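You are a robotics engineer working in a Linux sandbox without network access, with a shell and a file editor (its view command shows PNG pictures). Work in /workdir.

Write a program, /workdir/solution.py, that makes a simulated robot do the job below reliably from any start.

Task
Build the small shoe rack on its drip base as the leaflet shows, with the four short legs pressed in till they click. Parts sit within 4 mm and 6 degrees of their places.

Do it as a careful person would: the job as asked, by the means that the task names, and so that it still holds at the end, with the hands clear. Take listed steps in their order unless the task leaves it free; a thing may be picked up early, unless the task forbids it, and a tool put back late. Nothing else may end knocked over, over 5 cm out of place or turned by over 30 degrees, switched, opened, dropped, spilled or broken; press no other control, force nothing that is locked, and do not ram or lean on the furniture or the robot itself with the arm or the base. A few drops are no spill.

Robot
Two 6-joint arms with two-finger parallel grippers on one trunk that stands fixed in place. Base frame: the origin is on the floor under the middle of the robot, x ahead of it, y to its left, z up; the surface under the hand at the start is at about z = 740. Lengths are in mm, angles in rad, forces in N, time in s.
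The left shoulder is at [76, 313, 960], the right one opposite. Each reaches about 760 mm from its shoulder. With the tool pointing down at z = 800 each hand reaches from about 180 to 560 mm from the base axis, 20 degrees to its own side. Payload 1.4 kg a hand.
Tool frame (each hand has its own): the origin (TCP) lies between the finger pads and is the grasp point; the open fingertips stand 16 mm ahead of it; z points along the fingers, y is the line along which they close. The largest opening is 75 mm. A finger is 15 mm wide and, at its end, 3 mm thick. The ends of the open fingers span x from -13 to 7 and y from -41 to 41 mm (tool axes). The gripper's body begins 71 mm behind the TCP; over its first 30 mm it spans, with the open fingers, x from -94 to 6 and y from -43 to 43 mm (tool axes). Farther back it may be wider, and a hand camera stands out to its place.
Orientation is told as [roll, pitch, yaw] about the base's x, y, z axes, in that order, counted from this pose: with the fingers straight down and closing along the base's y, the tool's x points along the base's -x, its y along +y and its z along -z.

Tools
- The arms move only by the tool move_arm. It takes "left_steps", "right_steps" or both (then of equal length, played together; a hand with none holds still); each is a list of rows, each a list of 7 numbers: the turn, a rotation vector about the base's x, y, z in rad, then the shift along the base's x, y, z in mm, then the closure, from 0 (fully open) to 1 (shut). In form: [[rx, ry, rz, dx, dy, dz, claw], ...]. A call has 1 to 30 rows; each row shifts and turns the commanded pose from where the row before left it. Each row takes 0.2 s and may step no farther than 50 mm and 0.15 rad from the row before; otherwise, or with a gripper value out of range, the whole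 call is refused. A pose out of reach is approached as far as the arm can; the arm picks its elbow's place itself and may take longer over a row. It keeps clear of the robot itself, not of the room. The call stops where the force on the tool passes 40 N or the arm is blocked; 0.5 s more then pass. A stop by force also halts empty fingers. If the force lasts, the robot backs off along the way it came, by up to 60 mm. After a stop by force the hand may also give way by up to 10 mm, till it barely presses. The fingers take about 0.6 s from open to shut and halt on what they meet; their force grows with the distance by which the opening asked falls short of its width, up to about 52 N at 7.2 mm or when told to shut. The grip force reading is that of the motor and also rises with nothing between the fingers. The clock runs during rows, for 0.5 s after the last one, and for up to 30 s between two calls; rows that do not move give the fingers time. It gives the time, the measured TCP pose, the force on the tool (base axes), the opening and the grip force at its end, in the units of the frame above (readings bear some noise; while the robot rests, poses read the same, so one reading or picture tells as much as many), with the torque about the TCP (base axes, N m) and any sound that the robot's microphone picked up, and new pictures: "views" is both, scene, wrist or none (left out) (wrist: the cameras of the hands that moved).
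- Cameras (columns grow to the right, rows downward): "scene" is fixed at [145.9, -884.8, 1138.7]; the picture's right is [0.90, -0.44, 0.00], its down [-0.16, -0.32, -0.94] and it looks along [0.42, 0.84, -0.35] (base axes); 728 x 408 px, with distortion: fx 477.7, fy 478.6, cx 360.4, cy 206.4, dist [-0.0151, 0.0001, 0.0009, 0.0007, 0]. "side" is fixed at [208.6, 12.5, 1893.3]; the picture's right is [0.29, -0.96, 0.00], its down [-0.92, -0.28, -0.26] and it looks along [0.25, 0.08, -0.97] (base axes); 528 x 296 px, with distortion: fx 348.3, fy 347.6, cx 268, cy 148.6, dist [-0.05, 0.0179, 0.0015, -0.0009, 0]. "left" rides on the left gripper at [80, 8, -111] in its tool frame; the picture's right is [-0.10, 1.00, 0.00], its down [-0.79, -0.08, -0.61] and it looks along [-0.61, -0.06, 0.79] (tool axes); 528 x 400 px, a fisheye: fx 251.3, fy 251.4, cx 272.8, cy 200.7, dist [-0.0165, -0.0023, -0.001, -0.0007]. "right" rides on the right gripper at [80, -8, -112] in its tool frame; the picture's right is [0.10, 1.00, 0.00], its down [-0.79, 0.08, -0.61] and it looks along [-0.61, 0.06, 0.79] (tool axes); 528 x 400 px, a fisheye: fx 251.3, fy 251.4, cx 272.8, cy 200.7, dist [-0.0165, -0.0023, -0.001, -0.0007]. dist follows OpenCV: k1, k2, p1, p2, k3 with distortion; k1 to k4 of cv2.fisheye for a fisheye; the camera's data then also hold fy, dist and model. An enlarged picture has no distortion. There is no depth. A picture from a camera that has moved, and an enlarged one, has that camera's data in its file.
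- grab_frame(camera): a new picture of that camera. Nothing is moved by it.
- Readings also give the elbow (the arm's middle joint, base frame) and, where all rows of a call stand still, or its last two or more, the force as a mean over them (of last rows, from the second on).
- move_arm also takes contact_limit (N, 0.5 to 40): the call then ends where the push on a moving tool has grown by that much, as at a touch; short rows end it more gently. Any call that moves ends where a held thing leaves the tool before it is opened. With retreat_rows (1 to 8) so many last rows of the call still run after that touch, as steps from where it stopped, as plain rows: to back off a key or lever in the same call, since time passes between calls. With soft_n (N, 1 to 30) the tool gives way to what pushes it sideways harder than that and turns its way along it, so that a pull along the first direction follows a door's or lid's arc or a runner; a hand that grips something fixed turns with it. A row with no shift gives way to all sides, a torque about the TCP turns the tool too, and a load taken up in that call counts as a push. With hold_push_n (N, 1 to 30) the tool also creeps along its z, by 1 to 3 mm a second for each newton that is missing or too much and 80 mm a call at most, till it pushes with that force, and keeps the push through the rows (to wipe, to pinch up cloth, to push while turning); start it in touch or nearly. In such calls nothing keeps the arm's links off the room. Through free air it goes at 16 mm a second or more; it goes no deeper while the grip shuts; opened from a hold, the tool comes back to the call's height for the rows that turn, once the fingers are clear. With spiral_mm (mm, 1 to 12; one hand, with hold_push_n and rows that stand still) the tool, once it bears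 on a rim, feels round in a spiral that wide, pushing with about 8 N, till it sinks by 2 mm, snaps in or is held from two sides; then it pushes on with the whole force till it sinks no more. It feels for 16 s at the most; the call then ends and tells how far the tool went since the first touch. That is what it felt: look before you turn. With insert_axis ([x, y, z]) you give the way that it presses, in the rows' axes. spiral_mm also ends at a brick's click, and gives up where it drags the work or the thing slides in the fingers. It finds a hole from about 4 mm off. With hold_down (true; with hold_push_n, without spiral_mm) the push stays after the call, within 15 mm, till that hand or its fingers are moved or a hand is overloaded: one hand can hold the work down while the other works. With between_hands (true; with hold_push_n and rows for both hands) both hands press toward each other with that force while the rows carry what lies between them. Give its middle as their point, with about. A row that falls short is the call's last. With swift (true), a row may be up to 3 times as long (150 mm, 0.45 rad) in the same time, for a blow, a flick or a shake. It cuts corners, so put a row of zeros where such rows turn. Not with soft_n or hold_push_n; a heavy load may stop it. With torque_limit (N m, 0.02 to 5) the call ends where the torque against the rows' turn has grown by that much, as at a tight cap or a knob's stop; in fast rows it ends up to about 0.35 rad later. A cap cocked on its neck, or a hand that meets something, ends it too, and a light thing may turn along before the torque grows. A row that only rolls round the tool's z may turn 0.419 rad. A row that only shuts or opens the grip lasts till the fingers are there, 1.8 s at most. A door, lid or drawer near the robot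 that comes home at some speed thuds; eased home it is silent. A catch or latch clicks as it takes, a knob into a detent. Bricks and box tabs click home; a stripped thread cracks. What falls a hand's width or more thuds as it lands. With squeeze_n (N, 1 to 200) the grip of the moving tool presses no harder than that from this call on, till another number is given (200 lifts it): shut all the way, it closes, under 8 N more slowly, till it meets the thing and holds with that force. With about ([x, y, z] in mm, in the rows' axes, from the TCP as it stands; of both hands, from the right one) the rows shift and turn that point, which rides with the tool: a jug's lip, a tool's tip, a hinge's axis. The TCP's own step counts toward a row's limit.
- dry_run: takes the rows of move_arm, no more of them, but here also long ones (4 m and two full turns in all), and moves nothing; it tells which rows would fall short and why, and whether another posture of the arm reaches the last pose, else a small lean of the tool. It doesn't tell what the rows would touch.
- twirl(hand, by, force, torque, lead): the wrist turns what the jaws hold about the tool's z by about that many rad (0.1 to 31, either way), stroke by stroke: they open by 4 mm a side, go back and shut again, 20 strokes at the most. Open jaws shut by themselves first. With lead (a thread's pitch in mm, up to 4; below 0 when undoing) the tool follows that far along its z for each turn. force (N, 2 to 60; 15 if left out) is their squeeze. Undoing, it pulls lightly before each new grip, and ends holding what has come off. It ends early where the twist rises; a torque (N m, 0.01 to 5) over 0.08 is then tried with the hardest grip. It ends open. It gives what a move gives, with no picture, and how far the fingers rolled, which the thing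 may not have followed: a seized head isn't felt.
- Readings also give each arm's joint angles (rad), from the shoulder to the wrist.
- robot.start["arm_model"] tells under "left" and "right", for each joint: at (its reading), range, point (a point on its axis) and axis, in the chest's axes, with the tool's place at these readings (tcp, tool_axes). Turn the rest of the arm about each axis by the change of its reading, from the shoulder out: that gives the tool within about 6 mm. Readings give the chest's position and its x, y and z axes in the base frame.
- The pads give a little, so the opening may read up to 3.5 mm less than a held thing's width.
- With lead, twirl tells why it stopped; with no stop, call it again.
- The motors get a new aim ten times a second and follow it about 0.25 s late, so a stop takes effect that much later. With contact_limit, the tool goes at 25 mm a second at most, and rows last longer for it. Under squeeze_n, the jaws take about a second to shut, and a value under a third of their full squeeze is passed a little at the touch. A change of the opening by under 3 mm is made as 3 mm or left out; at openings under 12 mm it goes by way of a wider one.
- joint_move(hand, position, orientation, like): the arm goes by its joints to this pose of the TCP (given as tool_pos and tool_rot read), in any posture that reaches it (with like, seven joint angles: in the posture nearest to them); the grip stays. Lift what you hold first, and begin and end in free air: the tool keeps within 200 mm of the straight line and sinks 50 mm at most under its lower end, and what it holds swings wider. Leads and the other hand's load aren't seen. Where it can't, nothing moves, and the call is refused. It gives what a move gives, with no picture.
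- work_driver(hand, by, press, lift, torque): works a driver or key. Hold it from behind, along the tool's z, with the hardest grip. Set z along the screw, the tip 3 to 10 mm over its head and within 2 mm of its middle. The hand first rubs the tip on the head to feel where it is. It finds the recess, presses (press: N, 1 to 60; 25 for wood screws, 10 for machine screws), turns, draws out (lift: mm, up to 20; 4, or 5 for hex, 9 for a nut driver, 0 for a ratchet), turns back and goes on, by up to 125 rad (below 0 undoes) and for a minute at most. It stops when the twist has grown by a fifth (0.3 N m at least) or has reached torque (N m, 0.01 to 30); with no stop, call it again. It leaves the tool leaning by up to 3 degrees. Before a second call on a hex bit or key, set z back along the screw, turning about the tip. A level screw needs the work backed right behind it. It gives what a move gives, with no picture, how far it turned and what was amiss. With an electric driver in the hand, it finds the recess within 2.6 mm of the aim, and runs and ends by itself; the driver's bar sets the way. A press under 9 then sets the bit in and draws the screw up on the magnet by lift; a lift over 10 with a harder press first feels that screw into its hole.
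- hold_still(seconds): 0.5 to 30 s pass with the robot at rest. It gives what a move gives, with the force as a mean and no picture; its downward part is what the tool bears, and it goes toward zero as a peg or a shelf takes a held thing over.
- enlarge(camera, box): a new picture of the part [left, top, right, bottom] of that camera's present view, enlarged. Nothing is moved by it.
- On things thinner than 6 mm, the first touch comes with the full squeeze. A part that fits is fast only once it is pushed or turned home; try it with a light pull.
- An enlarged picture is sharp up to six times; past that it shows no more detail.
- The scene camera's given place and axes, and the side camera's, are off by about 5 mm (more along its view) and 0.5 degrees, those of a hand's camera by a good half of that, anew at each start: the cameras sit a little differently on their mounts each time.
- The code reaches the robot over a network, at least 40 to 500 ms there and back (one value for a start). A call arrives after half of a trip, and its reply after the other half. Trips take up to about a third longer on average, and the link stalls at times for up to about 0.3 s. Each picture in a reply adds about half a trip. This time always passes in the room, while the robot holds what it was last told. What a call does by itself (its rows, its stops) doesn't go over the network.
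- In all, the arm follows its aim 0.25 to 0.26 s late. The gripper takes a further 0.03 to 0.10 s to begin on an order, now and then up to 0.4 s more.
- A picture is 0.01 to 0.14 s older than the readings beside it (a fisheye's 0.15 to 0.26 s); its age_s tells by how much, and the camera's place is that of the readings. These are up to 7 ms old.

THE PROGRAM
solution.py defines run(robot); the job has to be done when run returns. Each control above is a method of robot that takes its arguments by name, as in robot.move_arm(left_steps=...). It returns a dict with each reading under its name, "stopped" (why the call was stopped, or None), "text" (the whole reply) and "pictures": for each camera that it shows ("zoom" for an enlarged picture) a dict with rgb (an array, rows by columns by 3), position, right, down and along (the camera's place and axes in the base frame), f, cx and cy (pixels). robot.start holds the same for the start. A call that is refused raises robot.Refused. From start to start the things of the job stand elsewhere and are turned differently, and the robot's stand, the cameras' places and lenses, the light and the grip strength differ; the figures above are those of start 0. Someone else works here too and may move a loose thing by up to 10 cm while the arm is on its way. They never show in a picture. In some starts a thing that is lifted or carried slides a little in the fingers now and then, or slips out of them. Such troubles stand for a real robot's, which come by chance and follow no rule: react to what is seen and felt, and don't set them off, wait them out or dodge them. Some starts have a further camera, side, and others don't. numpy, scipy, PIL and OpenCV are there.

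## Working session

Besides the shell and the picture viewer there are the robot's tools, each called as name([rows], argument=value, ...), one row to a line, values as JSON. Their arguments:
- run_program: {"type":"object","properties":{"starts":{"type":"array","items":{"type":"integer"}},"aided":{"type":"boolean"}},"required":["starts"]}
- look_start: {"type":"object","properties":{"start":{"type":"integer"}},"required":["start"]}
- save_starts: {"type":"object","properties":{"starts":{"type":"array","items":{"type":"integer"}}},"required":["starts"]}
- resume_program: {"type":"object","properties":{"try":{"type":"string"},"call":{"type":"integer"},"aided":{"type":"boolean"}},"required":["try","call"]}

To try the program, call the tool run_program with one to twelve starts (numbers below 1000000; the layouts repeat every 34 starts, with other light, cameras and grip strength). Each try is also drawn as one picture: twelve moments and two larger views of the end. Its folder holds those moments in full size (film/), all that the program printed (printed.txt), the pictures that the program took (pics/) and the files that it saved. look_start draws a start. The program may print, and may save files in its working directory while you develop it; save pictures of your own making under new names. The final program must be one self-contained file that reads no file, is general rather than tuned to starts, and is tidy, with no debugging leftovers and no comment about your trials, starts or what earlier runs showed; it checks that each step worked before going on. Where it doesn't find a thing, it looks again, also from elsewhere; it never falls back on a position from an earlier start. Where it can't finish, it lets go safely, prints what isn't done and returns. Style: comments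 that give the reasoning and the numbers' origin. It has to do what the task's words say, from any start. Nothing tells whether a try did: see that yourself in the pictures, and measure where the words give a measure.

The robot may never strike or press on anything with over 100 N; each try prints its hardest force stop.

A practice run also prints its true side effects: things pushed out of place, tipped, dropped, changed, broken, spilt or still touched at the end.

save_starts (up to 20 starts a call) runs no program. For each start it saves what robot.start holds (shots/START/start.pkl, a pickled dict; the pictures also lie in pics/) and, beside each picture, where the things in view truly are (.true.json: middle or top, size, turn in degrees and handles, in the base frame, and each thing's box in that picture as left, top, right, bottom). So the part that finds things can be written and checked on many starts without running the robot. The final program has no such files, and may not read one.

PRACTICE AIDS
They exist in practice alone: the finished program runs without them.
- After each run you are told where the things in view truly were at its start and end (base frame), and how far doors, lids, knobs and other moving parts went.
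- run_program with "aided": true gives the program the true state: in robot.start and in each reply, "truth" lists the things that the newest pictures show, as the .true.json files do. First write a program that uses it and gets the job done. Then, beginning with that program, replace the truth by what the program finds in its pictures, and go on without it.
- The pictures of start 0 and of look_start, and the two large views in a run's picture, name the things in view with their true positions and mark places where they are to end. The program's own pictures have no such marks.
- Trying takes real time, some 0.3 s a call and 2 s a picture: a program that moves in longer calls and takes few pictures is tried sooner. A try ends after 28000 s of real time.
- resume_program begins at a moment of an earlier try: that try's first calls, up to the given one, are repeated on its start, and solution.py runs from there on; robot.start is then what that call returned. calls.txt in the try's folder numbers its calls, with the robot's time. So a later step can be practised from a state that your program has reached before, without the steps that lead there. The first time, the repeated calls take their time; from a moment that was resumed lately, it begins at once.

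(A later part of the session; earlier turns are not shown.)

```bash
cd /workdir; cat src/f_scene.py
```

```text
# ------------------------------------------------------------------------------------------------
# The table: what stands on it, where to look at it from, and how to get about over it.
# ------------------------------------------------------------------------------------------------
STANDING = spread(0.7, 0.7, 0, 0, 0, 0.2)  # a thing on the table, from one look to the next
NEW = spread(6, 9, 0, 0, 0, 3)             # a thing that was found by its colour
FALLEN = spread(3, 3, 3, 3, 3, 3)          # and a part that was found as an odd spot
WHOLE_TABLE = np.array([[170, -660], [960, 660]])  # what the hands can reach of it, and a little more
SPOTS = np.mgrid[200:900:50, -600:601:50, TABLE + 20:TABLE + 21].reshape(3, -1).T
FITS, GONE = 0.55, 0.38  # share of a thing's edges that is found: about 0.7 in the right place, under 0.3 elsewhere


def kit():
    """The things that are sought beside the base, each with what stands in it, all about the origin."""
    def make(kind, parent=None, rel=None, sigma=None):
        return Body(kind, SHAPES[kind], parent, on_table(0, 0, 0) if rel is None else rel, sigma)

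    holder, rest, leaflet = make("holder"), make("rest"), make("leaflet")
    parts = [make(kind, holder, shift(HOLDER_ROWS[kind], y, HOLDER_FLOOR), spread(0.3, 0.3, 0, 1, 1, 0))
             for kind in ("leg", "post") for y in np.linspace(-SOCKET_Y, SOCKET_Y, 4)]
    parts += [make("handle", holder, shift(x, 0, HOLDER_FLOOR), spread(0.5, 0.5, 0, 0, 1, 0.3)) for x in HOLDER_ROWS["handle"]]
    rods = [make("rod", rest, shift((k - 2.5) * ROD_PITCH, 0, 23), spread(0.5, 1.5, 0, 0, 0, 0.1)) for k in range(6)]
    card = make("card", leaflet, pose(rot_y(29.7 * DEG), [0, 0, 46]))
    return [[holder] + parts, [rest] + rods] + [[make("bar")] for _ in range(4)] + [[leaflet, card]]


def lookouts(side):
    """Joint angles, well inside their ranges, at which the camera faces the table."""
    q = np.random.default_rng(0).uniform([-1.4, -0.9, 0.8, -0.6, -0.9, -1.7], [0.6, 1.0, 2.7, 1.38, 0.9, 1.7], (40000, 6))
    q[:, 0] *= SIDE[side]
    eyes = np.concatenate([forward(part, side) @ MOUNT[side] for part in np.split(q, 10)])
    clear = eyes[:, :3, :3] @ unit([0, -0.4, 1])  # the middle of the picture's part above the fingers
    x, y, z = eyes[:, :3, 3].T
    q = q[(clear[:, 2] < -0.25) & (x > 150) & (y * SIDE[side] > -120) & (z > TABLE + 130)]
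    return q[stand_gap(q) > 30]


def parked(arm):
    """Joint angles with the hand high up and off to its own side."""
    k = SIDE[arm.side]
    return inverse(pose(aim(k * 10 * DEG, 30 * DEG), [350, k * 430, 1060]), arm.side)


class Table:
    surveyed = False

    def __init__(self, robot):
        self.robot, self.things, self.base = robot, [], None
        self.lost = []  # things, each with what stands in it, that are to be found again
        self.arms = [Arm(robot, side) for side in SIDE]
        self.lookouts = {arm: lookouts(arm.side) for arm in self.arms}

    def other(self, arm):
        return self.arms[arm is self.arms[0]]

    def free_arms(self):
        return [arm for arm in self.arms if not arm.held]

    def obstacles(self, *but):
        return [b for b in self.things if b not in but and b.chain()[-1].kind != "hand"]

    def roots(self):
        """The things that stand on the table by themselves, and whose edges are fitted."""
        return [b for b in self.things if b.parent is None and b.sigma.any()]

    def family(self, body):
        return [b for b in self.things if body in b.chain()]

    # -- getting about ---------------------------------------------------------------------------
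    def route(self, arm, T, opening=None):
        return plan_route(arm, arm.calibration.joints(T), self.obstacles(), self.other(arm), opening)

    def go(self, arm, T, opening=None):
        """Takes the tool to T by a free way. If there is none, the other arm first makes room."""
        if opening is not None:
            arm.set_opening(opening)
        corners, other = self.route(arm, T), self.other(arm)
        if corners is None and not other.held:
            self.park(other)
            corners = self.route(arm, T)
        if corners is None:
            raise Trouble(f"no free way for the {arm.side} arm")
        arm.follow(eased(arm, corners), rest=2)

    def park(self, arm):
        corners = self.route(arm, arm.calibration.true(parked(arm))) if norm(arm.q - parked(arm)) > 0.15 else None
        if corners is not None:
            arm.follow(eased(arm, corners), rest=2)

    # -- looking ---------------------------------------------------------------------------------
    def screens(self, arm, *own):
        """Gives what may hide things from this arm's camera: all things, and the other arm as it is now."""
        other = self.other(arm)
        arms = [Body("arm", Balls(other.balls(other.q[None], loaded=False)[0])), *own]
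        return lambda: arms + [b for b in self.things if b.kind not in ("rest", "unknown")]

    def known(self):
        """The lines (a, b, c: a x + b y + c < 0 inside) 30 mm around all things, once all are found. The
        table's front edge may be nearer than that."""
        if self.surveyed:
            corners = np.concatenate([b.corners()[:, :2] for b in self.roots()])
            return np.r_[ConvexHull(corners).equations - [0, 0, 30], [[-1, 0, corners[:, 0].min()]]]

    def picture(self, arm, points=None):
        """A new picture of this arm's camera; with points, an enlarged one of the room around them."""
        if points is None:
            picture = self.robot.grab_frame(camera=arm.side)["pictures"][arm.side]
        else:  # the 528 px span 170 mm or more: on a finer scale the shapes' own errors would show
            c = apply(inv(arm.eye.pose), points)
            pixels = arm.view.pixels(c)
            half = max(np.ptp(pixels, axis=0).max() / 2 + 12, np.clip(arm.view.focal[0] * 85 / norm(c).mean(), 44, 70))
            middle = np.clip((pixels.min(0) + pixels.max(0)) / 2, half, arm.view.size - half)
            box = np.r_[middle - half, middle + half].astype(int).tolist()
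            picture = self.robot.enlarge(camera=arm.side, box=box)["pictures"]["zoom"]
        return View(picture, arm.eye, self.screens(arm, arm.hand), self.known())

    def look(self, arms, focus=(), close=None):
        """Fits the hands, what they hold and the things in `focus` to new pictures. `close` gives sets of
        points of which enlarged pictures are taken as well. Returns, for each thing of which enough shows,
        the share of its edges that lie where they should."""
        fresh, views = [arm for arm in arms if not arm.has_looked or close is None], []
        before = {root: root.corners() for root in self.roots()}
        for arm in fresh:
            arm.view = self.picture(arm)
            views.append(arm.view)
            self.orient(arm)
        views += self.close_ups(arms, close()) if close else []
        for arm in arms:
            own = [view for view in views if view.eye is arm.eye]
            if any(view is not arm.view for view in own):
                locate(own, outlined(self.obstacles()), [arm.hand], tries=0)
        loose = list(focus) + [arm.grip for arm in arms if arm.held]
        for body in loose:
            if body.kind == "bar" and body.parent is None and len(views) > 1:
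                self.face_bar(body, views)
            self.fit_one(views, body)
        for arm in arms:
            if arm.held and len(arms) > 1:  # the other camera sees what this one can't tell
                locate(views, outlined(self.things), [arm.hand], tries=2)
                self.fit_one(views, arm.grip)
                hit, total = tally([view for view in views if view.eye is not arm.eye], [arm.held])
                if hit < (FITS + 0.05) * total:
                    self.widen(views, outlined(self.things), arm.hand, 2.5)
                locate(views, outlined(self.things), [arm.hand, arm.grip], tries=0, catch=9)
        shares = self.fit(arms, fresh, views, loose)
        for root, corners in before.items():
            if norm(root.corners() - corners).max() > 22:
                raise Trouble(f"the {root.kind} stands elsewhere than it seemed")
        return shares

    def close_ups(self, arms, sets):
        """Enlarged pictures of sets of points, best by a camera whose hand holds nothing; one does for all
        sets if they lie within 120 px."""
        views = []
        for arm in sorted(arms, key=lambda arm: arm.held is not None):
            able = [arm.view.sees(points, self.things).all() and off_axis(arm, points) < 0.8 for points in sets]
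            mine, sets = ([points for points, can in zip(sets, able) if can == want] for want in (True, False))
            if mine and np.ptp(arm.view.pixels(apply(inv(arm.eye.pose), np.concatenate(mine))), axis=0).max() < 120:
                mine = [np.concatenate(mine)]
            views += [self.picture(arm, points) for points in mine]
        return views

    def widen(self, views, shown, body, factor):
        """Seeks a body that fits badly farther around its home, and keeps the result if it is clearly better."""
        near, sigma, (hit, total) = body.rel, body.sigma, tally(views, shown)
        body.rel, body.sigma = body.home, sigma * factor
        locate(views, shown, [body], tries=4, blur=6)
        locate(views, shown, [body], tries=2)
        better, of = tally(views, shown)
        self.note_find(body, 'wide', hit, total, better / (of + 1e-9))
        if better - GONE * of > hit - GONE * total + max(6, 0.03 * total):
            body.home = near = body.rel
        body.rel, body.sigma = near, sigma

    def fit_one(self, views, body):
        """Fits one thing by itself. A held one that doesn't fit nearby may have slid in the fingers."""
        shown = outlined(self.family(body))
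        locate(views, shown, [body], tries=2)
        hit, total = tally(views, shown)
        if body.kind == "grip" and hit < (FITS - 0.05) * total:
            self.widen(views, shown, body, np.array([4, 1, 4, 1, 4, 1]))
        if body.kind == "grip" and shown[0].kind == "rod":  # only its ends tell where it lies along its length
            along = np.r_[shown[0].rel[:3, 1] / body.sigma[:3], 0, 0, 0]
            take_best(samples(views, shown), [body], [d * along for d in np.arange(-15, 16, 1.5)], 4, (2.0, 1.2))

    def orient(self, arm):
        """Fits the hand to its picture. A thing that isn't where it was is sought in the same picture."""
        world = outlined(self.obstacles())
        locate([arm.view], world, [arm.hand], blur=6 if arm.hand.sigma[3:].max() > 2 * DEG else 3)
        hit, total = tally([arm.view], world)
        if hit < FITS * total:
            self.widen([arm.view], world, arm.hand, 2.5)
        score = agreement(samples([arm.view], world))
        for root in self.roots():
            hit, total = sum((score.get(b, 0) for b in self.family(root)), np.zeros(2))
            if total > 25 and hit < GONE * total and self.find(arm.view, self.family(root), around(root.pose)):
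                arm.hand.rel = arm.hand.home
                locate([arm.view], world, [arm.hand, root])

    def fit(self, arms, fresh, views, loose):
        """The last fit of a look, of everything at once. The arms with a fresh picture learn from it."""
        things = outlined(self.things)
        free = [arm.hand for arm in arms] + list(dict.fromkeys(loose + self.roots()))
        covariance = np.linalg.inv(locate(views, things, free, tries=0, rounds=2))
        own = {body: covariance[6 * k:6 * k + 6, 6 * k:6 * k + 6] for k, body in enumerate(free)}
        for arm in arms:
            hit, total = tally([arm.view], outlined(self.obstacles()))
            self.note_find(arm.hand, 'fit', hit, total, 0)
            if arm in fresh and hit > GONE * total:
                arm.calibration.add(arm.q, arm.pose, own[arm.hand] * np.outer(arm.hand.sigma, arm.hand.sigma))
            arm.has_looked = True
        score = agreement(samples(views, things))
        for body in self.roots():
            hit, total = sum((score.get(b, 0) for b in self.family(body)), np.zeros(2))
            shrink = np.clip(np.sqrt(np.diag(own[body])), 0.5, 1) if hit > FITS * total > 50 else 1
            body.put(None, body.rel, np.maximum(body.sigma * shrink, STANDING))
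        for arm in self.arms:
            arm.grip.home = arm.grip.rel
        return {body: hit / total for body, (hit, total) in score.items() if total > 6}

    def lookout(self, arm, points, worth, field=0.92):
        """The tool pose, well clear of all else, from which the points are best seen within `field` rad of
        the camera's axis, with its worth. worth(places) gives that of each point from each camera place."""
        q, other = self.lookouts[arm], self.other(arm)
        eyes = arm.calibration.true(q) @ arm.eye.rel
        value = worth(eyes[:, :3, 3]) * np.exp(-0.04 * norm(q - arm.q))[:, None]
        for part in np.array_split(np.arange(len(q)), 8):
            value[part] *= in_sight((points - eyes[part, None, :3, 3]) @ eyes[part, :3, :3], field)
        best = np.argsort(-value.sum(1))[:min(1200, value.any(1).sum())]
        balls = arm.balls(q[best], 0) + [0, 0, 0, 30]
        best = best[clearance(balls, self.obstacles(), other.balls(other.q[None])[0]) > 10][:80]
        screens = self.screens(arm)()
        total, k = max(((value[k] @ ~hidden(eyes[k, :3, 3], points, screens), k) for k in best), default=(0, 0))
        return total, arm.calibration.true(q[k])

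    # -- finding ---------------------------------------------------------------------------------
    def sightings(self, view, family, region):
        """Where a thing, with what stands in it, fits a view, the best place first. Gives for each the worth,
        whether the edges of all its parts fit, and the pose."""
        root, results = family[0], []
        before, self.things = (self.things, root.rel, root.sigma), list(dict.fromkeys(self.things + family))
        root.rel = on_table(0, 0, 0)
        for score, T in scan(view, family, region, 6):
            if root.kind in ("base", "rest") and T[:3, 0] @ before[1][:3, 0] < 0:  # both ends look alike
                T = T @ pose(rot_z(np.pi))
            root.put(None, T @ on_table(0, 0, 0), NEW)
            locate([view], outlined(family), [root], rounds=1)
            found = agreement(samples([view], outlined(family))).values()
            hit, total = sum(found, np.zeros(2))
            self.note_find(root, score, hit, total, min((h / t for h, t in found if t > 10), default=0))
            if hit > (GONE + 0.05) * total > 12:
                fits = hit > FITS * total and all(h > GONE * t for h, t in found if t > 10)
                fits &= root.kind != "leaflet" or score > 0.8  # its print is full of edges
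                results.append((hit / (total + 15) + 0.4 * score, fits, root.rel))
        self.things = before[0]
        root.put(None, *before[1:])
        return sorted(results, key=lambda r: -r[0])

    def find(self, view, family, region):
        """Takes a thing into the known ones where it fits a view well, if it does anywhere in the region."""
        for _, fits, T in self.sightings(view, family, region):
            if fits:
                self.things = list(dict.fromkeys(self.things + family))
                family[0].put(None, T, NEW)
                family[0].facing = 0
                return True
        return False

    def note_find(self, *a):
        pass

    def face_bar(self, bar, views):
        """Tells to which side a bar's pockets open, by fitting it both ways round. Earlier looks count too."""
        start, sigma, results = bar.rel, bar.sigma, []
        for yaw, earlier in ((0, bar.facing), (np.pi, 0)):
            bar.put(None, start @ pose(rot_z(yaw)), NEW / 2)
            locate(views, [bar], [bar], tries=2)
            hit, total = tally(views, [bar])
            results.append((hit - 0.5 * total + earlier, bar.rel))
        self.note_find(bar, 'face', results[0][0], results[1][0], bar.facing)
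        bar.put(None, max(results, key=lambda r: r[0])[1], sigma)
        bar.facing = abs(results[0][0] - results[1][0])

    def recentre(self):
        """The first picture sets the things' axes no better than that hand's readings. This moves all things
        together, over the table, to where the looks of both arms agree best with their readings."""
        both = [(arm.calibration, arm.calibration.sway()) for arm in self.arms]
        change = -np.linalg.solve(sum(A.T @ c.inverse @ A for c, A in both), sum(A.T @ c.weights for c, A in both))
        for body in self.obstacles():
            if body.parent is None:
                body.put(None, pose(rot_z(change[2]), [*change[:2], 0]) @ body.rel, body.sigma)
        for arm in self.arms:
            arm.calibration.follow_room(change)
            arm.reckon()

    def anchor(self, arm):
        """An arm's first look may be 6 degrees off. It is fitted to the base, which can't be mistaken."""
        base, view = Body("base", SHAPES["base"], None, on_table(0, 0, 0)), View(arm.view.lens, arm.eye, lambda: [arm.hand])
        for score, T in scan(view, [base], WHOLE_TABLE, 1):
            base.put(None, T @ base.rel, 8 * NEW)
            view.screens = lambda: [arm.hand, base]
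            refine(samples([view], [base]), [base, arm.hand], 18, (9, 7, 5, 4, 3, 2))
            locate([view], [base], [base, arm.hand], tries=0, rounds=3)
            hit, total = tally([view], [base])
            self.note_find(base, score, hit, total, 0)
            if hit > FITS * total > 70:
                if self.base is None:
                    self.base = base
                    self.things.append(base)
                    base.put(None, base.rel, STANDING)
                twin = max(base.pose @ TWINS["base"], key=lambda T: T[:3, 0] @ self.base.pose[:3, 0])
                arm.hand.rel = self.base.pose @ inv(twin) @ arm.pose
                return True
        arm.reckon()
        return False

    def go_look(self, arms, points, weights, past, field=0.92):
        """Takes a picture of the points, and if possible of the base, from a place unlike the past ones."""
        if self.base:
            corners = apply(self.base.pose, np.mgrid[-180:181:180, -95:96:95, 20:21].reshape(3, -1).T)
            points = np.r_[points, corners]
            weights = np.r_[weights / weights.sum(), np.full(9, 0.03 if arms[0].calibration.looks else 1)]
            field = np.r_[np.full(len(points) - 9, field), np.full(9, 0.92)]

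        def worth(eyes):
            return weights * overlook(eyes, points) * np.clip(cdist(eyes, past).min(1, keepdims=True) / 80, 0.1, 1)

        (total, T), arm = max(((self.lookout(arm, points, worth, field), arm) for arm in arms), key=lambda r: r[0][0])
        if total > 0:
            self.go(arm, T, opening=0)
        arm.view = self.picture(arm)
        past.append(arm.eye.pose[:3, 3])
        return arm

    def confirm(self, family, T, past):
        """Has a close look at a place where a thing seemed to be. Returns the arm that looked."""
        root = family[0]
        root.put(None, T, NEW)
        points = np.concatenate([b.corners() for b in outlined(family)])
        arm = self.go_look(self.free_arms(), points, np.ones(len(points)), past, 0.65 if root.kind == "bar" else 0.85)
        self.orient(arm)
        views = [arm.view]
        if self.find(arm.view, family, around(T, 50)) and root.kind == "bar":
            views.append(self.picture(arm, root.corners()))
            self.face_bar(root, views)
            hit, total = tally(views, [root])
            self.note_find(root, 'confirm', hit, total, 0)
            if hit < (GONE + 0.1) * total:
                self.things.remove(root)
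        self.fit([arm], [arm], views, [])
        return arm

    def seek(self, wanted, middle, width):
        """Looks at the spots seen the least, with each arm in turn, and follows up what shows there, till all
        wanted things are found. They are likeliest within `width` of `middle`. A place that was looked at in
        vain counts for less. Returns what isn't found."""
        need, leads, tried, past, turns = likelihood(middle, width), [], [], [np.zeros(3)], itertools.cycle(self.free_arms())
        for _ in range(12 + 3 * len(wanted)):
            first = {family[0].kind: family for family in wanted[::-1]}
            leads = [(worth * 0.65 ** sum(k == kind and alike(T, U) for k, U in tried), worth, kind, T)
                     for _, worth, kind, T in leads if kind in first and not any(covers(b, T) for b in self.roots())]
            best = max(leads, key=lambda lead: lead[0], default=[0])
            if best[0] > 0.55 and all(arm.calibration.looks for arm in self.arms):
                tried.append(best[2:])
                arm = self.confirm(first[best[2]], best[3], past)
            else:
                arm = self.go_look([next(turns)], SPOTS, need, past)
                if not (arm.calibration.looks or self.anchor(arm)):
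                    continue
                self.orient(arm)
                self.fit([arm], [arm], [arm.view], [])
            for family in wanted:  # the leaflet is only to be kept clear of, and needs no close look
                if family[0].kind == "leaflet" and family[0] not in self.things:
                    self.find(arm.view, family, WHOLE_TABLE)
            wanted = [family for family in wanted if family[0] not in self.things]
            if not wanted:
                break
            need *= 1 - 0.8 * arm.view.sees(SPOTS, self.things) * overlook(arm.eye.pose[None, :3, 3], SPOTS)[0]
            for kind, family in {family[0].kind: family for family in wanted}.items():
                found = self.sightings(arm.view, family, WHOLE_TABLE)
                leads += [(0, worth, kind, T) for k, (worth, _, T) in enumerate(found)
                          if not any(alike(T, better[2]) for better in found[:k])]
        return [family[0] for family in wanted]

    @contextlib.contextmanager
    def keeping_off(self, *boxes):
        """Meanwhile the hands keep out of these boxes over the table, in which unknown things may be."""
        unknown = Body("unknown", block_shape(*boxes), None, on_table(0, 0, 0))
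        self.things.append(unknown)
        try:
            yield
        finally:
            self.things.remove(unknown)

    def survey(self):
        """Finds all things. Till then the hands keep over the posts' height, and off the leaflet's side."""
        with self.keeping_off(([150, -900, 0], [1200, 900, 140]), ([560, -900, 0], [1200, 900, 270])):
            missing = self.seek(kit(), [500, 0], 260)
        if missing and missing[0].kind != "leaflet":
            raise DeadEnd(f"the {missing[0].kind if self.base else 'base'} can't be found")
        self.recentre()
        self.surveyed = True

    # -- finding again ---------------------------------------------------------------------------
    def overview(self, points, weights, past, enlarged=False):
        """A look by a free arm from a lookout. Its views stay true when the arm moves on."""
        arm = self.go_look(self.free_arms(), points, weights, past, 0.7 if enlarged else 0.92)
        self.orient(arm)
        views = [arm.view] + (self.close_ups([arm], [points]) if enlarged else [])
        self.fit([arm], [arm], views, [])
        hand = Body("hand", arm.hand.shape, None, arm.pose)
        eye = Body("eye", None, hand, arm.eye.rel)
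        eye.wood = arm.eye.wood
        return [View(view.lens, eye, self.screens(arm, hand), self.known()) for view in views]

    def fit_fallen(self, part, views, starts):
        """Fits a part from each of these poses, a bar also turned over. Returns the best fit's pose and its
        lead over the other ways round."""
        middle, results = (part.shape.low + part.shape.high) / 2, []
        flips = [(1, 1, 1), (1, -1, -1), (-1, 1, -1), (-1, -1, 1)][:4 if part.kind == "bar" else 1]
        for T, flip in itertools.product(starts, flips):
            part.put(None, T @ pose(np.diag(flip), middle - middle * flip), FALLEN)
            locate(views, [part], [part], tries=2)
            hit, total = tally(views, [part])
            sunk = max(-3 - clearance(placed(part.pose[None], part.shape.balls), [
                b for b in self.obstacles(part) if b.kind != "unknown"])[0], 0)
            self.note_find(part, 'fallen', hit, total, sunk)
            results.append((hit - GONE * total - 2 * sunk, part.pose))
        worth, T = max(results, key=lambda r: r[0])
        return T, worth - max((w for w, U in results if len(flips) > 1 and norm(way(T, U)[3:]) > 1), default=0)

    def hunt(self, part):
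        """Seeks a part that may lie in any way, first around where it was. What looks like it is looked at
        closely, till it fits from two sides. Tells whether it was found."""
        guess, need = part.pose, likelihood(part.corners().mean(0)[:2], 60)
        maps, views, past, promising, agreed = [], [], [np.zeros(3)], False, 0
        for _ in range(16):
            part.rel = guess
            new = self.overview(part.corners(), np.ones(8), past, True) if promising else self.overview(SPOTS, need, past)
            need *= 1 - 0.6 * new[0].sees(SPOTS) * overlook(new[0].eye.pose[None, :3, 3], SPOTS)[0]
            maps, views = maps[-2:] + [(new[0], odd_map(new[0], self.base))], views[-4:] + new
            self.things.append(part)
            guess, lead = self.fit_fallen(part, views, [guess] + fallen_poses(maps, part.shape)[:1 if agreed else 4])
            part.rel = guess
            (hit, total), (all_hit, all_total) = tally(new, [part]), tally(views, [part])
            agreed = (agreed + (hit > (GONE + 0.08) * total > 6)) * promising
            promising = all_hit > GONE * all_total > 4
            self.note_hunt(part, maps, views, agreed, lead)
            if promising and agreed >= 2 and lead > 10:
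                part.put(self.base, inv(self.base.pose) @ guess, FALLEN / 2)
                return True
            self.things.remove(part)
        return False

    def note_hunt(self, *a):
        pass

    def forget(self, body):
        self.lost.append(self.family(body))
        self.things = [b for b in self.things if b not in self.lost[-1]]

    def find_lost(self):
        """A thing that stood on the table is sought standing, as someone may have moved it; a part also lying."""
        while self.lost:
            family = self.lost[0]
            body, corners = family[0], np.concatenate([b.corners() for b in family])
            stood = body.parent is None and body.sigma.any()
            height = corners[:, 2].max() - TABLE if stood else BAR_HEIGHT
            with self.keeping_off(([*corners.min(0)[:2] - 100, 0], [*corners.max(0)[:2] + 100, height])):
                body.put(None, body.pose, body.sigma)
                last = body.pose
                if not stood or body.kind in ("leg", "post") or self.seek([family], last[:2, 3], 80):
                    body.rel = last
                    if body.kind not in LIFT or not self.hunt(body):
                        raise DeadEnd(f"the {body.kind} can't be found")
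            self.lost.pop(0)


def likelihood(middle, width):
    """For each of the spots on the table, how likely a thing is there."""
    return np.exp(-0.5 * (norm(SPOTS[:, :2] - middle) / width) ** 2) + 0.01


def outlined(bodies):
    return [b for b in bodies if len(b.shape.edges)]


def around(T, distance=125):
    """The region near a pose; by default, where a thing may be that someone has moved by up to 10 cm."""
    return T[:2, 3] + [[-distance], [distance]]


def covers(body, T):
    """Whether a pose's origin lies over or under the body, or within 10 mm of that."""
    place = (inv(body.pose) @ T)[:2, 3]
    return ((place > body.shape.low[:2] - 10) & (place < body.shape.high[:2] + 10)).all()


def alike(A, B):
    """Whether two long things at these poses would stand in each other's way, one along the other."""
    across, along = abs((inv(A) @ B)[:2, 3])
    return across < 24 and along < 130 and abs(wrap(yaw_of(A) - yaw_of(B), np.pi)) < 30 * DEG


def off_axis(arm, points):
    """The angle from the axis of the arm's camera to the middle of the points."""
    return np.arccos(unit(apply(inv(arm.eye.pose), points).mean(0))[2])


def in_sight(c, field):
    """Which points, in the camera's axes, show well: off the picture's border and the shut fingers."""
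    across, down = np.moveaxis(unit(c[..., :2]) * np.arctan2(norm(c[..., :2]), c[..., 2])[..., None], -1, 0)
    return (np.hypot(across, down) < field) & (abs(down) < 0.72) & (down < 0.9 * np.maximum(abs(across) - 0.15, 0) - 0.2)


def overlook(eyes, spots):
    """How well (0 to 1) each spot on the table is seen from each place: from near, and from above."""
    distance = cdist(eyes, spots)
    steep = (eyes[:, 2:] - spots[:, 2]) / distance
    return np.clip((750 - distance) / 300, 0, 1) * np.clip((steep - 0.35) / 0.35, 0, 1)
```

```bash
cd /workdir; sed -n 284,292p src/g_job.py; cat dev/hooks.py; cat dev/stub_job.py; ls runs | tail -12
```

```text
        for _, arm, k, part in sorted(picks, key=lambda pick: pick[0]):
            firsts.setdefault((arm, k), part)
        for (arm, k), part in list(firsts.items())[:8]:
            (grips, liking), taker = GRIPS[part.kind], self.other(arm)
            cost, *handover = plan_handover(arm, taker, part.kind, grips[k], np.minimum(there[taker], 2 * liking + DETOUR),
                                            self.obstacles())
            plans.append((here[arm, part][k] + liking[k] + HANDOVER + cost, arm, part, k, handover))
        return plans

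import os
os.environ['OMP_NUM_THREADS']=os.environ['OPENBLAS_NUM_THREADS']='1'
from wrap import *
import re
cv2.setNumThreads(1)
S=dict(n=0,calls=0,t=0,pics=0)
class Spy:
    def __init__(s,r): s.r=r;s.start=r.start;s.Refused=r.Refused
    def __getattr__(s,k):
        def f(**kw):
            S['calls']+=1;r=getattr(s.r,k)(**kw);S['pics']+=len(r.get('pictures') or {})
            if 'time' in r: S['t']=r['time']
            odd=[l for l in r['text'].split('\n') if not re.match(r'(time|left|right|chest|stops so|truth|picture|\s*$)',l)]
            if odd and k=='move_arm': print(f"   [{S['calls']}] !!",' | '.join(odd)[:400])
            return r
        return f
def hook(cls,name):
    def deco(g):
        f=getattr(cls,name);setattr(cls,name,lambda self,*a,**k:g(f,self,*a,**k))
    return deco
V=[]
@hook(Table,'picture')
def _(f,self,arm,points=None):
    v=f(self,arm,points);V.append(v);return v
def fmt(v): return '['+' '.join(f'{x:.1f}' for x in v)+']'
def record(self,**more):
    S['n']+=1;os.makedirs('ov',exist_ok=True);idx={b:i for i,b in enumerate(self.things)}
    pickle.dump(dict(arms=[dict(side=a.side,hand=a.pose,eye=a.eye.rel,width=a.width,q=a.q,held=idx.get(a.held),grip=a.grip.rel,sigma=a.hand.sigma,looks=list(a.calibration.looks)) for a in self.arms],
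        things=[(b.kind,b.pose,idx.get(b.parent),b.sigma) for b in self.things],pics=[(int(v.eye is self.arms[1].eye),{**v.lens,'rgb':cv2.imencode('.png',v.lens['rgb'])[1]}) for v in V],**more),open(f"ov/{S['n']:03d}.pkl",'wb'))
    for i,v in enumerate(V): cv2.imwrite(f"ov/{S['n']:03d}_{i}.jpg",overlay(v,self.things,1.5 if v.model else 1.1),[cv2.IMWRITE_JPEG_QUALITY,90])
    V.clear()
@hook(Table,'look')
def _(f,self,arms,focus=(),*a,**k):
    P=[x.pose.copy() for x in arms];before={b:b.pose.copy() for b in list(focus)+[self.base]};t0=time.process_time()
    r=f(self,arms,focus,*a,**k);n=len(V);record(self,before=P)
    print(f"  [{S['calls']}] look{S['n']} x{n}",*[x.side[0]+fmt(way(T,x.pose)*D6) for x,T in zip(arms,P)],' '.join(f"{b.kind}:{r.get(b,-1):.2f}{fmt(untwist(inv(T)@b.pose)*D6)}" for b,T in before.items()),
          *[f"held {r.get(x.held,-1):.2f}{fmt(untwist(x.grip.rel)*D6)}" for x in self.arms if x.held],f'{time.process_time()-t0:.1f}s',flush=True)
    return r
@hook(Table,'go_look')
def _(f,self,*a,**k):
    arm=f(self,*a,**k);S['P']=arm.pose.copy();return arm
@hook(Table,'fit')
def _(f,self,arms,*a,**k):
    r=f(self,arms,*a,**k);P=S.pop('P',None)
    if P is not None:
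        record(self,before=[P]);print(f"  [{S['calls']}] scout{S['n']}",arms[0].side[0],fmt(way(P,arms[0].pose)*D6),'known',[b.kind for b in self.roots()],f'cpu {time.process_time():.0f}',flush=True)
    return r
@hook(Table,'confirm')
def _(f,self,family,T,*a):
    print('  lead',family[0].kind,T[:2,3].round(),f'{yaw_of(T)/DEG:.0f}');return f(self,family,T,*a)
Table.note_find=lambda self,b,score,hit,total,worst:print(f"      find {b.kind} {score if isinstance(score,str) else round(float(score),2)} {b.pose[:2,3].round()} {yaw_of(b.pose)/DEG:.0f} hit {hit:.0f}/{total:.0f} worst {worst:.2f}")
def compare(job):
    T=[b for b in truth_things(start_number()) if b.parent is None]
    for b in job.things:
        if b.parent is None and b.kind in('base','bar','holder','rest','leaflet'):
            t=min((t for t in T if t.kind==b.kind),key=lambda t:norm(t.pose[:3,3]-b.pose[:3,3]));print('   vs truth',b.kind,fmt((b.pose-t.pose)[:2,3]),f'{wrap(yaw_of(b.pose)-yaw_of(t.pose),np.pi if b.kind in("base","rest") else 2*np.pi)/DEG:.1f}')
@hook(Arm,'line')
def _(f,self,T,*a,**k):
    f(self,T,*a,**k);r=self.reply
    print(f"    [{S['calls']}] line {self.side[0]}",fmt(T[:3,3]),'err',fmt(way(T,self.pose)*D6),'F',np.round(r[self.side+'_ft_force'],0),k.get('force',''))
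@hook(Arm,'shake')
def _(f,self,T,*a,**k):
    f(self,T,*a,**k);r=self.reply
    print(f"    [{S['calls']}] shake {self.side[0]}",fmt(T[:3,3]),'err',fmt(way(T,self.pose)*D6),'F',np.round(r[self.side+'_ft_force'],0),a)
@hook(Arm,'set_opening')
def _(f,self,o):
    P=self.pose.copy();f(self,o);print(f"    [{S['calls']}] open {self.side[0]} {o:.0f} -> {self.width}",fmt(way(P,self.pose)*D6))
@hook(Table,'go')
def _(f,self,arm,T,*a,**k):
    f(self,arm,T,*a,**k);print(f"    [{S['calls']}] go {arm.side[0]}",fmt(T[:3,3]),'err',fmt(way(T,arm.pose)*D6),'q',arm.q,'t',S['t'])
def start_number(): return int(os.getcwd().split('start')[-1])
def checkpoint(job):
    os.makedirs('ck',exist_ok=True)
    r=job.robot;keep=[(a,a.reply,a.view) for a in job.arms];job.__dict__.pop('views',None);lo=job.lookouts
    job.robot=job.lookouts=None
    for a in job.arms: a.robot=None;a.reply={k:x for k,x in a.reply.items() if k!='pictures'};a.view=View(a.view.lens,a.eye)
    pickle.dump((job,S),open(f"ck/{S['calls']:04d}_{S['t']:.1f}.pkl",'wb'))
    job.robot=r;job.lookouts=lo
    for a,rep,v in keep: a.robot=r;a.reply=rep;a.view=v
    print(f"CHECKPOINT call {S['calls']} t {S['t']} pics {S['pics']} cpu {time.process_time():.0f}",flush=True)
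def restore(robot):
    t=robot.start['time']
    if not t: return None
    f=sorted(glob.glob(f'/workdir/runs/*_start{start_number()}/ck/*_{t:.1f}.pkl'))[-1];print('RESTORE',f)
    job,s=pickle.load(open(f,'rb'));S.update(s);job.robot=Spy(robot);job.lookouts={a:lookouts(a.side) for a in job.arms}
    for a in job.arms: a.robot=job.robot
    for b in job.things:
        if b.kind in SHAPES: b.shape=SHAPES[b.kind]
    return job
@hook(Job,'next_step')
def _(f,self,*a,**k):
    checkpoint(self);return f(self,*a,**k)
def _nh(self,part,maps,views,agreed,lead):
    (h,t)=tally(views,[part]);print(f"   hunt {part.kind} at {fmt(part.pose[:3,3])} z{fmt(part.pose[:3,2])} y{fmt(part.pose[:3,1])} hit {h:.0f}/{t:.0f} agreed {agreed} lead {lead:.0f} cpu {time.process_time():.0f}",flush=True)
    os.makedirs('hunt',exist_ok=True);n=len(glob.glob('hunt/*.jpg'))
    ims=[overlay(v,[part],1.3) for v in views[-2:]]+[cv2.resize(cv2.cvtColor(((maps[-1][1]+1)*127).astype(np.uint8),cv2.COLOR_GRAY2BGR),None,fx=2.6,fy=2.6)]
    mont(ims,3,f'hunt/{n:02d}.jpg')
Table.note_hunt=_nh
Job.note_inspect=lambda self,found:print('INSPECT',*[f"{b.kind[0]}{h/max(t,1e-6):.2f}/{t:.0f}" for b,(h,t) in found.items()],flush=True)
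import sys;sys.path.insert(0,'/workdir/dev')
from hooks import *
def run(robot):
    job=None
    try:
        job=restore(robot)
        if job is None:
            job=Job(Spy(robot));job.survey();compare(job)
        exec(open('/workdir/dev/inject.py').read(),globals(),dict(job=job))
        job.work();msg='DONE'
    except Exception as e: traceback.print_exc(file=sys.stdout);msg=repr(e)
    try: job.finish()
    except Exception as e: traceback.print_exc(file=sys.stdout);msg+=' FINISH '+repr(e)
    print(' '*2600+msg)
025_start43
025_start49
025_start59
025_start65
026_start19
026_start3
026_start31
026_start43
026_start59
026_start9
027_start43
028_start3
```

```bash
cd /workdir; sed -n 200,360p runs/026_start3/printed.txt | cut -c1-220; ls runs/026_start3
```

```text
      find hand fit [595. 146.] 130 hit 355/506 worst 0.00
    * drag [6.4 0.4 0.  0.  0.  2. ]
    [52] line l [592.2 153.8 776.1] err [1.0 -2.4 -0.2 -0.3 -0.4 -0.3] F [ 4. -3. -3.] 
      find hand fit [593. 151.] 126 hit 310/420 worst 0.00
    * drag [8.3 0.2 0.  0.  0.  2.6]
    [55] open l 38 -> 37.6 [-5.9 5.1 -2.3 0.6 1.6 -0.2]
    [56] line l [579.7 167.1 793.2] err [-6.9 11.1 -2.2 1.2 1.8 -0.5] F [ 3. -0. -1.] 
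CHECKPOINT call 56 t 145.7 pics 22 cpu 41
== restage bar cost 1.4 left [ 0.  0. 27.] z[ 0.    0.5  -0.87] -> [483. 425.] -75
    [57] open l 36 -> 34.6 [-2.6 0.6 -0.6 0.1 0.7 0.1]
    [58] go l [517.7 69.2 808.6] err [-4.0 6.8 4.3 0.9 1.1 0.3] q [-0.39  0.98  1.05  0.95 -0.46 -1.17] t 155.6
      find bar face [516.  46.] -5 hit 74/35 worst 27.88
      find hand fit [514.  76.] 86 hit 329/483 worst 0.00
  [60] look10 x7 l[0.5 0.5 -0.7 0.2 -0.3 -0.0] bar:0.70[-0.0 -0.2 0.0 0.0 0.0 -0.0] base:0.78[0.9 -0.1 0.0 0.0 0.0 0.2] 2.0s
    [61] line l [516.6 55.8 805.6] err [-2.7 2.5 1.6 0.6 0.6 0.0] F [-3.  2. -0.] 
    [62] shake l [516.6 55.8 805.6] err [-1.9 1.3 -3.2 0.4 0.2 -0.1] F [-0.  0. -1.] ()
    [63] shake l [516.6 55.8 805.6] err [-0.2 -0.7 2.6 -0.2 0.2 -0.1] F [ 1. -1.  0.] ()
    [64] line l [516.1 50.3 787.6] err [0.8 0.7 0.2 0.1 0.0 0.3] F [-1.  1.  0.] 
    [65] line l [515.7 45.5 767.0] err [0.2 0.0 0.3 0.0 -0.0 0.0] F [-3.  1.  1.] 
    [66] open l 0 -> 21.3 [-0.1 -0.2 -0.0 0.2 -0.1 0.1]
    [67] line l [515.8 45.3 803.3] err [-1.4 1.1 -5.7 0.3 0.6 -0.1] F [ 1. -0. -1.] 
    [69] go l [482.8 425.0 803.3] err [-1.9 1.2 0.1 0.2 -0.0 0.1] q [0.28 0.55 1.9  0.17 0.02 0.03] t 183.3
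      find hand fit [480. 427.] -165 hit 252/309 worst 0.00
  [70] look11 x1 l[-0.9 1.1 1.9 -0.3 -0.2 0.1] base:0.86[-0.1 -0.2 0.0 0.0 0.0 0.0] held 0.78[-1.0 -0.1 0.6 0.0 -0.1 -0.1] 0.7s
    [71] line l [481.4 424.8 775.0] err [-0.3 0.3 0.8 0.0 0.0 0.2] F [-0.  1. -0.] 
    [72] line l [481.4 424.8 764.0] err [1.3 -0.6 2.8 0.1 -0.1 -0.4] F [-1.  0.  4.] 
    [74] open l 36 -> 35.3 [1.1 -0.9 0.5 0.1 -0.2 -0.1]
    [75] line l [473.4 422.0 806.6] err [1.6 -0.4 0.4 0.1 -0.3 -0.1] F [ 2. -0. -1.] 
      find hand fit [474. 422.] -166 hit 321/408 worst 0.00
  [76] look12 x1 l[-0.7 0.3 -0.2 0.0 0.0 0.0] bar:0.74[0.5 0.9 0.0 0.0 0.0 0.0] base:0.87[-0.0 -0.2 0.0 0.0 0.0 0.0] 0.5s
CHECKPOINT call 76 t 193.3 pics 26 cpu 49
== drag cost 0.8 left [158.  73.  34.] z[-0.38 -0.32 -0.87] -> [643. -53.] 96
    [77] open l 38 -> 38.4 [-0.1 -0.1 0.0 -0.0 -0.0 0.0]
    [78] go l [594.6 148.0 797.8] err [0.2 -1.5 3.3 -0.2 -0.2 -0.4] q [-0.25  1.    1.08  0.58 -0.24 -0.42] t 204.6
      find hand fit [595. 147.] 135 hit 381/500 worst 0.00
  [79] look13 x1 l[-0.0 0.5 0.7 0.0 -0.1 0.0] base:0.76[0.4 0.8 0.0 0.0 0.0 -0.0] 0.7s
    [80] line l [578.0 163.9 782.7] err [-1.5 -1.0 -2.7 0.0 0.1 -0.2] F [ 4. -1. -2.] 
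    [81] shake l [578.0 163.9 782.7] err [-2.2 0.9 -2.9 0.0 0.5 0.0] F [-4.  2. -0.] ()
    [82] shake l [578.0 163.9 782.7] err [-0.0 -0.7 0.8 0.1 -0.1 0.0] F [-0.  0. -0.] ()
    [83] line l [586.0 155.8 778.7] err [2.0 0.8 3.4 -0.3 -0.7 -0.1] F [-2. -0.  0.] 
    [84] line l [593.9 148.3 773.8] err [1.6 0.3 2.4 -0.1 -0.5 0.1] F [-4.  1.  0.] 
    [85] shake l [593.9 148.3 773.8] err [0.2 0.4 -0.2 0.2 0.3 0.0] F [ 1. -0.  0.] ()
    [86] open l 0 -> 24.3 [-0.2 -0.3 0.1 0.0 0.0 -0.0]
    [87] line l [589.6 141.8 773.7] err [3.9 5.5 0.4 -0.2 -0.5 0.2] F [ 5.  2. -1.] 
      find hand fit [594. 148.] 136 hit 307/439 worst 0.00
    * drag [ 4.5  5.3  0.   0.   0.  -0.1]
    [89] line l [584.0 136.5 773.3] err [4.1 7.9 0.3 0.3 -0.6 0.9] F [ 6.  2. -0.] 
      find hand fit [588. 145.] 136 hit 313/448 worst 0.00
    * drag [6.5 9.7 0.  0.  0.  0.8]
    [91] line l [578.9 130.2 773.1] err [2.6 9.3 -0.2 0.7 0.3 2.1] F [ 6.  3. -0.] 
      find hand fit [582. 140.] 138 hit 326/460 worst 0.00
    * drag [ 7.6 13.2  0.   0.   0.   1.9]
    [93] line l [574.1 123.6 772.9] err [2.4 10.8 -0.3 0.5 0.0 2.5] F [4. 5. 2.] 
      find hand fit [577. 135.] 138 hit 338/471 worst 0.00
    * drag [ 9.5 15.7  0.   0.   0.   2.7]
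    [95] line l [569.2 117.1 772.7] err [1.7 4.1 0.2 0.0 -0.1 1.8] F [4. 5. 1.] 
      find hand fit [571. 121.] 137 hit 334/476 worst 0.00
    * drag [9.9 8.7 0.  0.  0.  3. ]
    [97] line l [564.2 111.1 772.9] err [1.5 -1.0 0.2 0.2 0.0 1.4] F [4. 3. 0.] 
      find hand fit [566. 110.] 135 hit 313/448 worst 0.00
    * drag [11.1  4.3  0.   0.   0.   3.6]
    [99] line l [559.0 105.4 772.9] err [1.6 0.1 -0.3 0.0 -0.2 0.4] F [2. 5. 0.] 
      find hand fit [561. 106.] 132 hit 316/450 worst 0.00
    * drag [12.8  7.   0.   0.   0.   4.3]
    [101] line l [554.1 99.5 772.6] err [-3.5 -2.8 -0.0 0.3 0.1 -1.3] F [2. 5. 2.] 
      find hand fit [551.  96.] 126 hit 293/422 worst 0.00
    * drag [12.4  6.2  0.   0.   0.   6.2]
    [104] open l 38 -> 38.0 [3.3 2.8 0.4 0.2 -0.5 0.5]
    [105] line l [538.8 115.6 781.9] err [-3.4 -17.8 -0.3 -0.1 -1.1 -0.2] F [ 2. -0. -1.] 
CHECKPOINT call 105 t 245.7 pics 35 cpu 57
== drag cost 0.8 left [158.  73.  34.] z[-0.38 -0.32 -0.87] -> [655. -46.] 92
    [105] open l 38 -> 38.0 [0.0 0.0 0.0 0.0 0.0 0.0]
    [106] go l [533.5 107.4 782.7] err [-8.3 -7.1 -2.3 0.9 1.5 0.0] q [-0.4   0.83  1.48  0.34 -0.11 -0.19] t 250.2
      find hand fit [525. 101.] 142 hit 371/533 worst 0.00
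  [107] look14 x9 l[0.1 0.3 0.1 0.1 -0.0 -0.0] base:0.73[0.0 1.2 0.0 0.0 0.0 0.5] 1.2s
    [108] line l [531.1 106.2 782.7] err [-5.0 -4.6 -1.8 0.2 0.4 -0.5] F [ 2. -1.  0.] 
    [109] shake l [531.1 106.2 782.7] err [-1.6 -3.1 1.3 0.1 0.5 -0.1] F [-2.  2. -0.] ()
    [110] shake l [531.1 106.2 782.7] err [-0.2 2.2 -1.9 0.1 -0.0 0.2] F [-1. -0.  0.] ()
    [111] line l [539.8 100.5 777.3] err [1.9 -2.0 3.2 -0.3 -0.6 -0.1] F [-2.  1.  0.] 
    [112] line l [548.7 92.6 773.8] err [0.2 -0.7 2.3 -0.1 -0.2 -0.1] F [-2.  2. -0.] 
    [113] open l 0 -> 24.3 [1.1 1.0 -0.4 0.5 0.1 0.2]
    [114] line l [555.4 96.2 775.7] err [-4.7 -2.5 -0.1 0.1 0.8 1.1] F [-5. -1.  1.] 
      find hand fit [550.  92.] 142 hit 342/495 worst 0.00
    * drag [-1.5  0.6  0.   0.   0.   2. ]
    [116] line l [559.3 96.9 776.2] err [-7.7 -3.8 -0.5 -0.3 1.2 -0.8] F [-5.  0. -0.] 
      find hand fit [551.  92.] 138 hit 341/499 worst 0.00
    * drag [-1.2  1.1  0.   0.   0.   3.2]
    [118] line l [563.4 98.5 776.1] err [-10.1 -5.9 -0.5 -0.6 1.7 -1.3] F [-7. -1.  2.] 
      find hand fit [553.  92.] 133 hit 319/450 worst 0.00
    * drag [-0.9  1.5  0.   0.   0.   4.4]
    [120] line l [567.7 99.8 775.8] err [1.1 1.0 0.0 -0.4 -0.4 0.5] F [-6. -0.  0.] 
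      find hand fit [569. 100.] 128 hit 307/430 worst 0.00
    * drag [8.  5.4 0.  0.  0.  2.8]
    [122] line l [571.2 101.2 775.6] err [2.8 2.5 0.2 0.0 -0.9 1.4] F [-5.  0.  1.] 
      find hand fit [574. 104.] 125 hit 284/415 worst 0.00
    * drag [10.4  7.4  0.   0.   0.   3.1]
    [124] line l [574.5 102.8 775.7] err [4.1 3.7 0.1 0.4 -0.9 1.4] F [-6. -1. -0.] 
      find hand fit [579. 106.] 121 hit 274/403 worst 0.00
    * drag [12.6  9.1  0.   0.   0.   3.4]
    [126] line l [577.9 104.0 775.8] err [4.6 5.7 0.2 0.2 -0.8 1.7] F [-3. -1.  0.] 
      find hand fit [583. 110.] 118 hit 266/387 worst 0.00
    * drag [13.8 10.9  0.   0.   0.   3.5]
    [128] line l [581.2 105.5 775.9] err [2.6 4.5 0.1 0.4 -0.2 2.2] F [-5.  0.  0.] 
      find hand fit [584. 110.] 115 hit 263/383 worst 0.00
    * drag [13.9 11.2  0.   0.   0.   4.6]
    [131] open l 38 -> 37.6 [3.9 -2.9 1.2 -0.5 -1.6 -2.6]
    [132] line l [588.7 109.5 801.6] err [4.1 -3.1 -4.3 -0.8 -1.5 -2.9] F [-0. -1. -1.] 
CHECKPOINT call 132 t 287.3 pics 44 cpu 66
== drag cost 0.8 left [158.  73.  34.] z[-0.38 -0.32 -0.87] -> [629. -10.] 96
    [132] open l 38 -> 37.6 [0.0 0.0 0.0 0.0 0.0 0.0]
    [133] go l [562.4 129.4 782.7] err [6.0 -2.4 2.2 0.6 -0.8 -3.6] q [-0.3   0.93  1.28  0.45 -0.22 -0.42] t 293.9
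      find hand fit [569. 127.] 132 hit 343/463 worst 0.00
  [134] look15 x9 l[0.2 0.2 0.5 -0.0 -0.2 -0.0] base:0.70[-0.1 -0.6 0.0 0.0 0.0 -0.1] 1.3s
    [135] line l [563.2 129.4 782.7] err [6.3 -1.5 3.1 0.2 -1.1 -2.5] F [ 3. -1. -0.] 
    [136] shake l [563.2 129.4 782.7] err [3.0 1.3 0.5 0.6 -0.2 -1.5] F [ 0. -1. -0.] ()
    [137] shake l [563.2 129.4 782.7] err [-1.0 -0.4 -3.1 0.1 0.1 -0.0] F [-0.  0. -0.] ()
    [138] line l [570.7 121.5 776.7] err [1.9 0.2 6.0 -0.2 -0.4 0.2] F [-3.  2. -1.] 
    [139] line l [579.3 114.1 773.8] err [1.7 0.1 3.8 -0.0 -0.2 0.1] F [-4.  2.  1.] 
    [140] shake l [579.3 114.1 773.8] err [0.2 -0.1 0.5 -0.1 -0.2 -0.1] F [-0. -0.  0.] ()
    [141] open l 0 -> 24.3 [0.1 0.1 0.1 -0.0 -0.0 -0.0]
    [142] line l [573.9 117.1 774.4] err [5.7 -2.5 0.4 -0.5 -1.2 -0.1] F [ 4. -2. -2.] 
      find hand fit [580. 114.] 136 hit 293/431 worst 0.00
    * drag [ 6.2 -3.2  0.   0.   0.   0. ]
    [144] line l [568.4 120.9 774.1] err [6.8 -4.8 0.1 -0.9 -1.6 -0.1] F [ 5. -3. -2.] 
      find hand fit [575. 116.] 136 hit 293/427 worst 0.00
    * drag [ 8.4 -4.6  0.   0.   0.   0.5]
    [146] line l [563.1 124.2 774.0] err [3.7 -4.9 0.1 -0.6 -0.7 0.5] F [ 5. -4. -3.] 
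      find hand fit [567. 119.] 135 hit 322/454 worst 0.00
    * drag [ 6.5 -3.2  0.   0.   0.   1.1]
    [148] line l [558.2 127.4 773.7] err [1.4 -2.8 -0.5 -0.5 -0.4 0.5] F [ 3. -2. -3.] 
      find hand fit [559. 124.] 135 hit 317/461 worst 0.00
    * drag [ 4.5 -1.2  0.   0.   0.   1.2]
    [150] line l [553.2 130.5 773.3] err [0.5 -1.1 0.1 -0.2 -0.1 0.3] F [ 3. -3. -2.] 
      find hand fit [554. 129.] 134 hit 344/504 worst 0.00
    * drag [3.3 0.4 0.  0.  0.  1.1]
    [152] line l [548.3 133.8 773.3] err [0.2 0.7 0.1 -0.2 -0.0 0.1] F [ 4. -3. -3.] 
      find hand fit [548. 134.] 133 hit 340/507 worst 0.00
    * drag [2.4 2.  0.  0.  0.  0.9]
    [154] line l [543.3 137.0 773.3] err [0.7 0.4 0.3 0.1 0.1 0.5] F [ 5. -3. -4.] 
      find hand fit [544. 137.] 133 hit 345/513 worst 0.00
    * drag [3.2 1.8 0.  0.  0.  1. ]
    [156] line l [538.3 140.3 773.4] err [0.3 -0.2 -0.3 -0.1 0.0 -0.1] F [ 3. -3. -2.] 
      find hand fit [539. 140.] 131 hit 329/481 worst 0.00
    * drag [3.2 1.6 0.  0.  0.  1.1]
    [159] open l 38 -> 38.0 [-3.3 1.4 -1.3 0.5 0.7 -0.6]
    [160] line l [519.9 158.2 779.6] err [-8.2 4.9 -1.2 1.1 1.5 -1.1] F [ 2. -1. -0.] 
CHECKPOINT call 160 t 333.4 pics 53 cpu 76
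== leg cost 1.3 right [ 0.  0. 42.] z[ 0.87  0.   -0.5 ] 
    [162] open r 26 -> 25.8 [-0.9 -0.5 0.1 0.3 -0.5 -0.3]
    [163] go r [463.4 187.3 800.6] err [2.3 0.4 1.3 0.4 -0.2 -0.2] q [ 0.91  1.    1.42 -0.33 -0.14 -0.06] t 347.6
      find hand fit [464. 185.] -136 hit 240/353 worst 0.00
  [164] look16 x9 r[-1.9 -2.8 -4.5 -0.5 0.6 -0.1] holder:0.79[0.1 -0.6 0.0 0.0 0.0 -0.0] leg:0.66[0.1 -0.6 -0.0 0.0 0.0 -0.0] base:0.46[0.3 -1.6 0.0 0.0 0.0 0.0] 1.8s
    [165] line r [474.8 197.6 797.0] err [-0.3 1.7 0.1 -0.0 -0.1 0.3] F [-3. -3.  1.] 
    [166] shake r [474.8 197.6 797.0] err [-1.8 -0.4 -4.9 -0.2 0.4 -0.0] F [ 1. -0. -1.] ()
    [167] shake r [474.8 197.6 797.0] err [-0.9 -1.0 -3.5 -0.4 0.3 0.1] F [ 0. -0.  0.] ()
    [168] line r [488.3 210.7 790.8] err [0.7 2.3 10.1 0.7 -0.5 -0.0] F [-2. -2.  0.] 
    [169] line r [473.9 196.6 793.5] err [1.0 -0.2 2.7 0.1 -0.1 0.1] F [ 2.  3. -1.] 
Trying anew: something is in the right hand's way.
CHECKPOINT call 171 t 363.1 pics 54 cpu 80
== leg cost 5.8 right [ 0.  0. 42.] z[ 0.87  0.   -0.5 ] 
    [171] open r 26 -> 25.8 [0.0 0.0 0.0 0.0 0.0 0.0]
calls.txt
ck
film
film.png
ov
pics
printed.txt
solution.py
```

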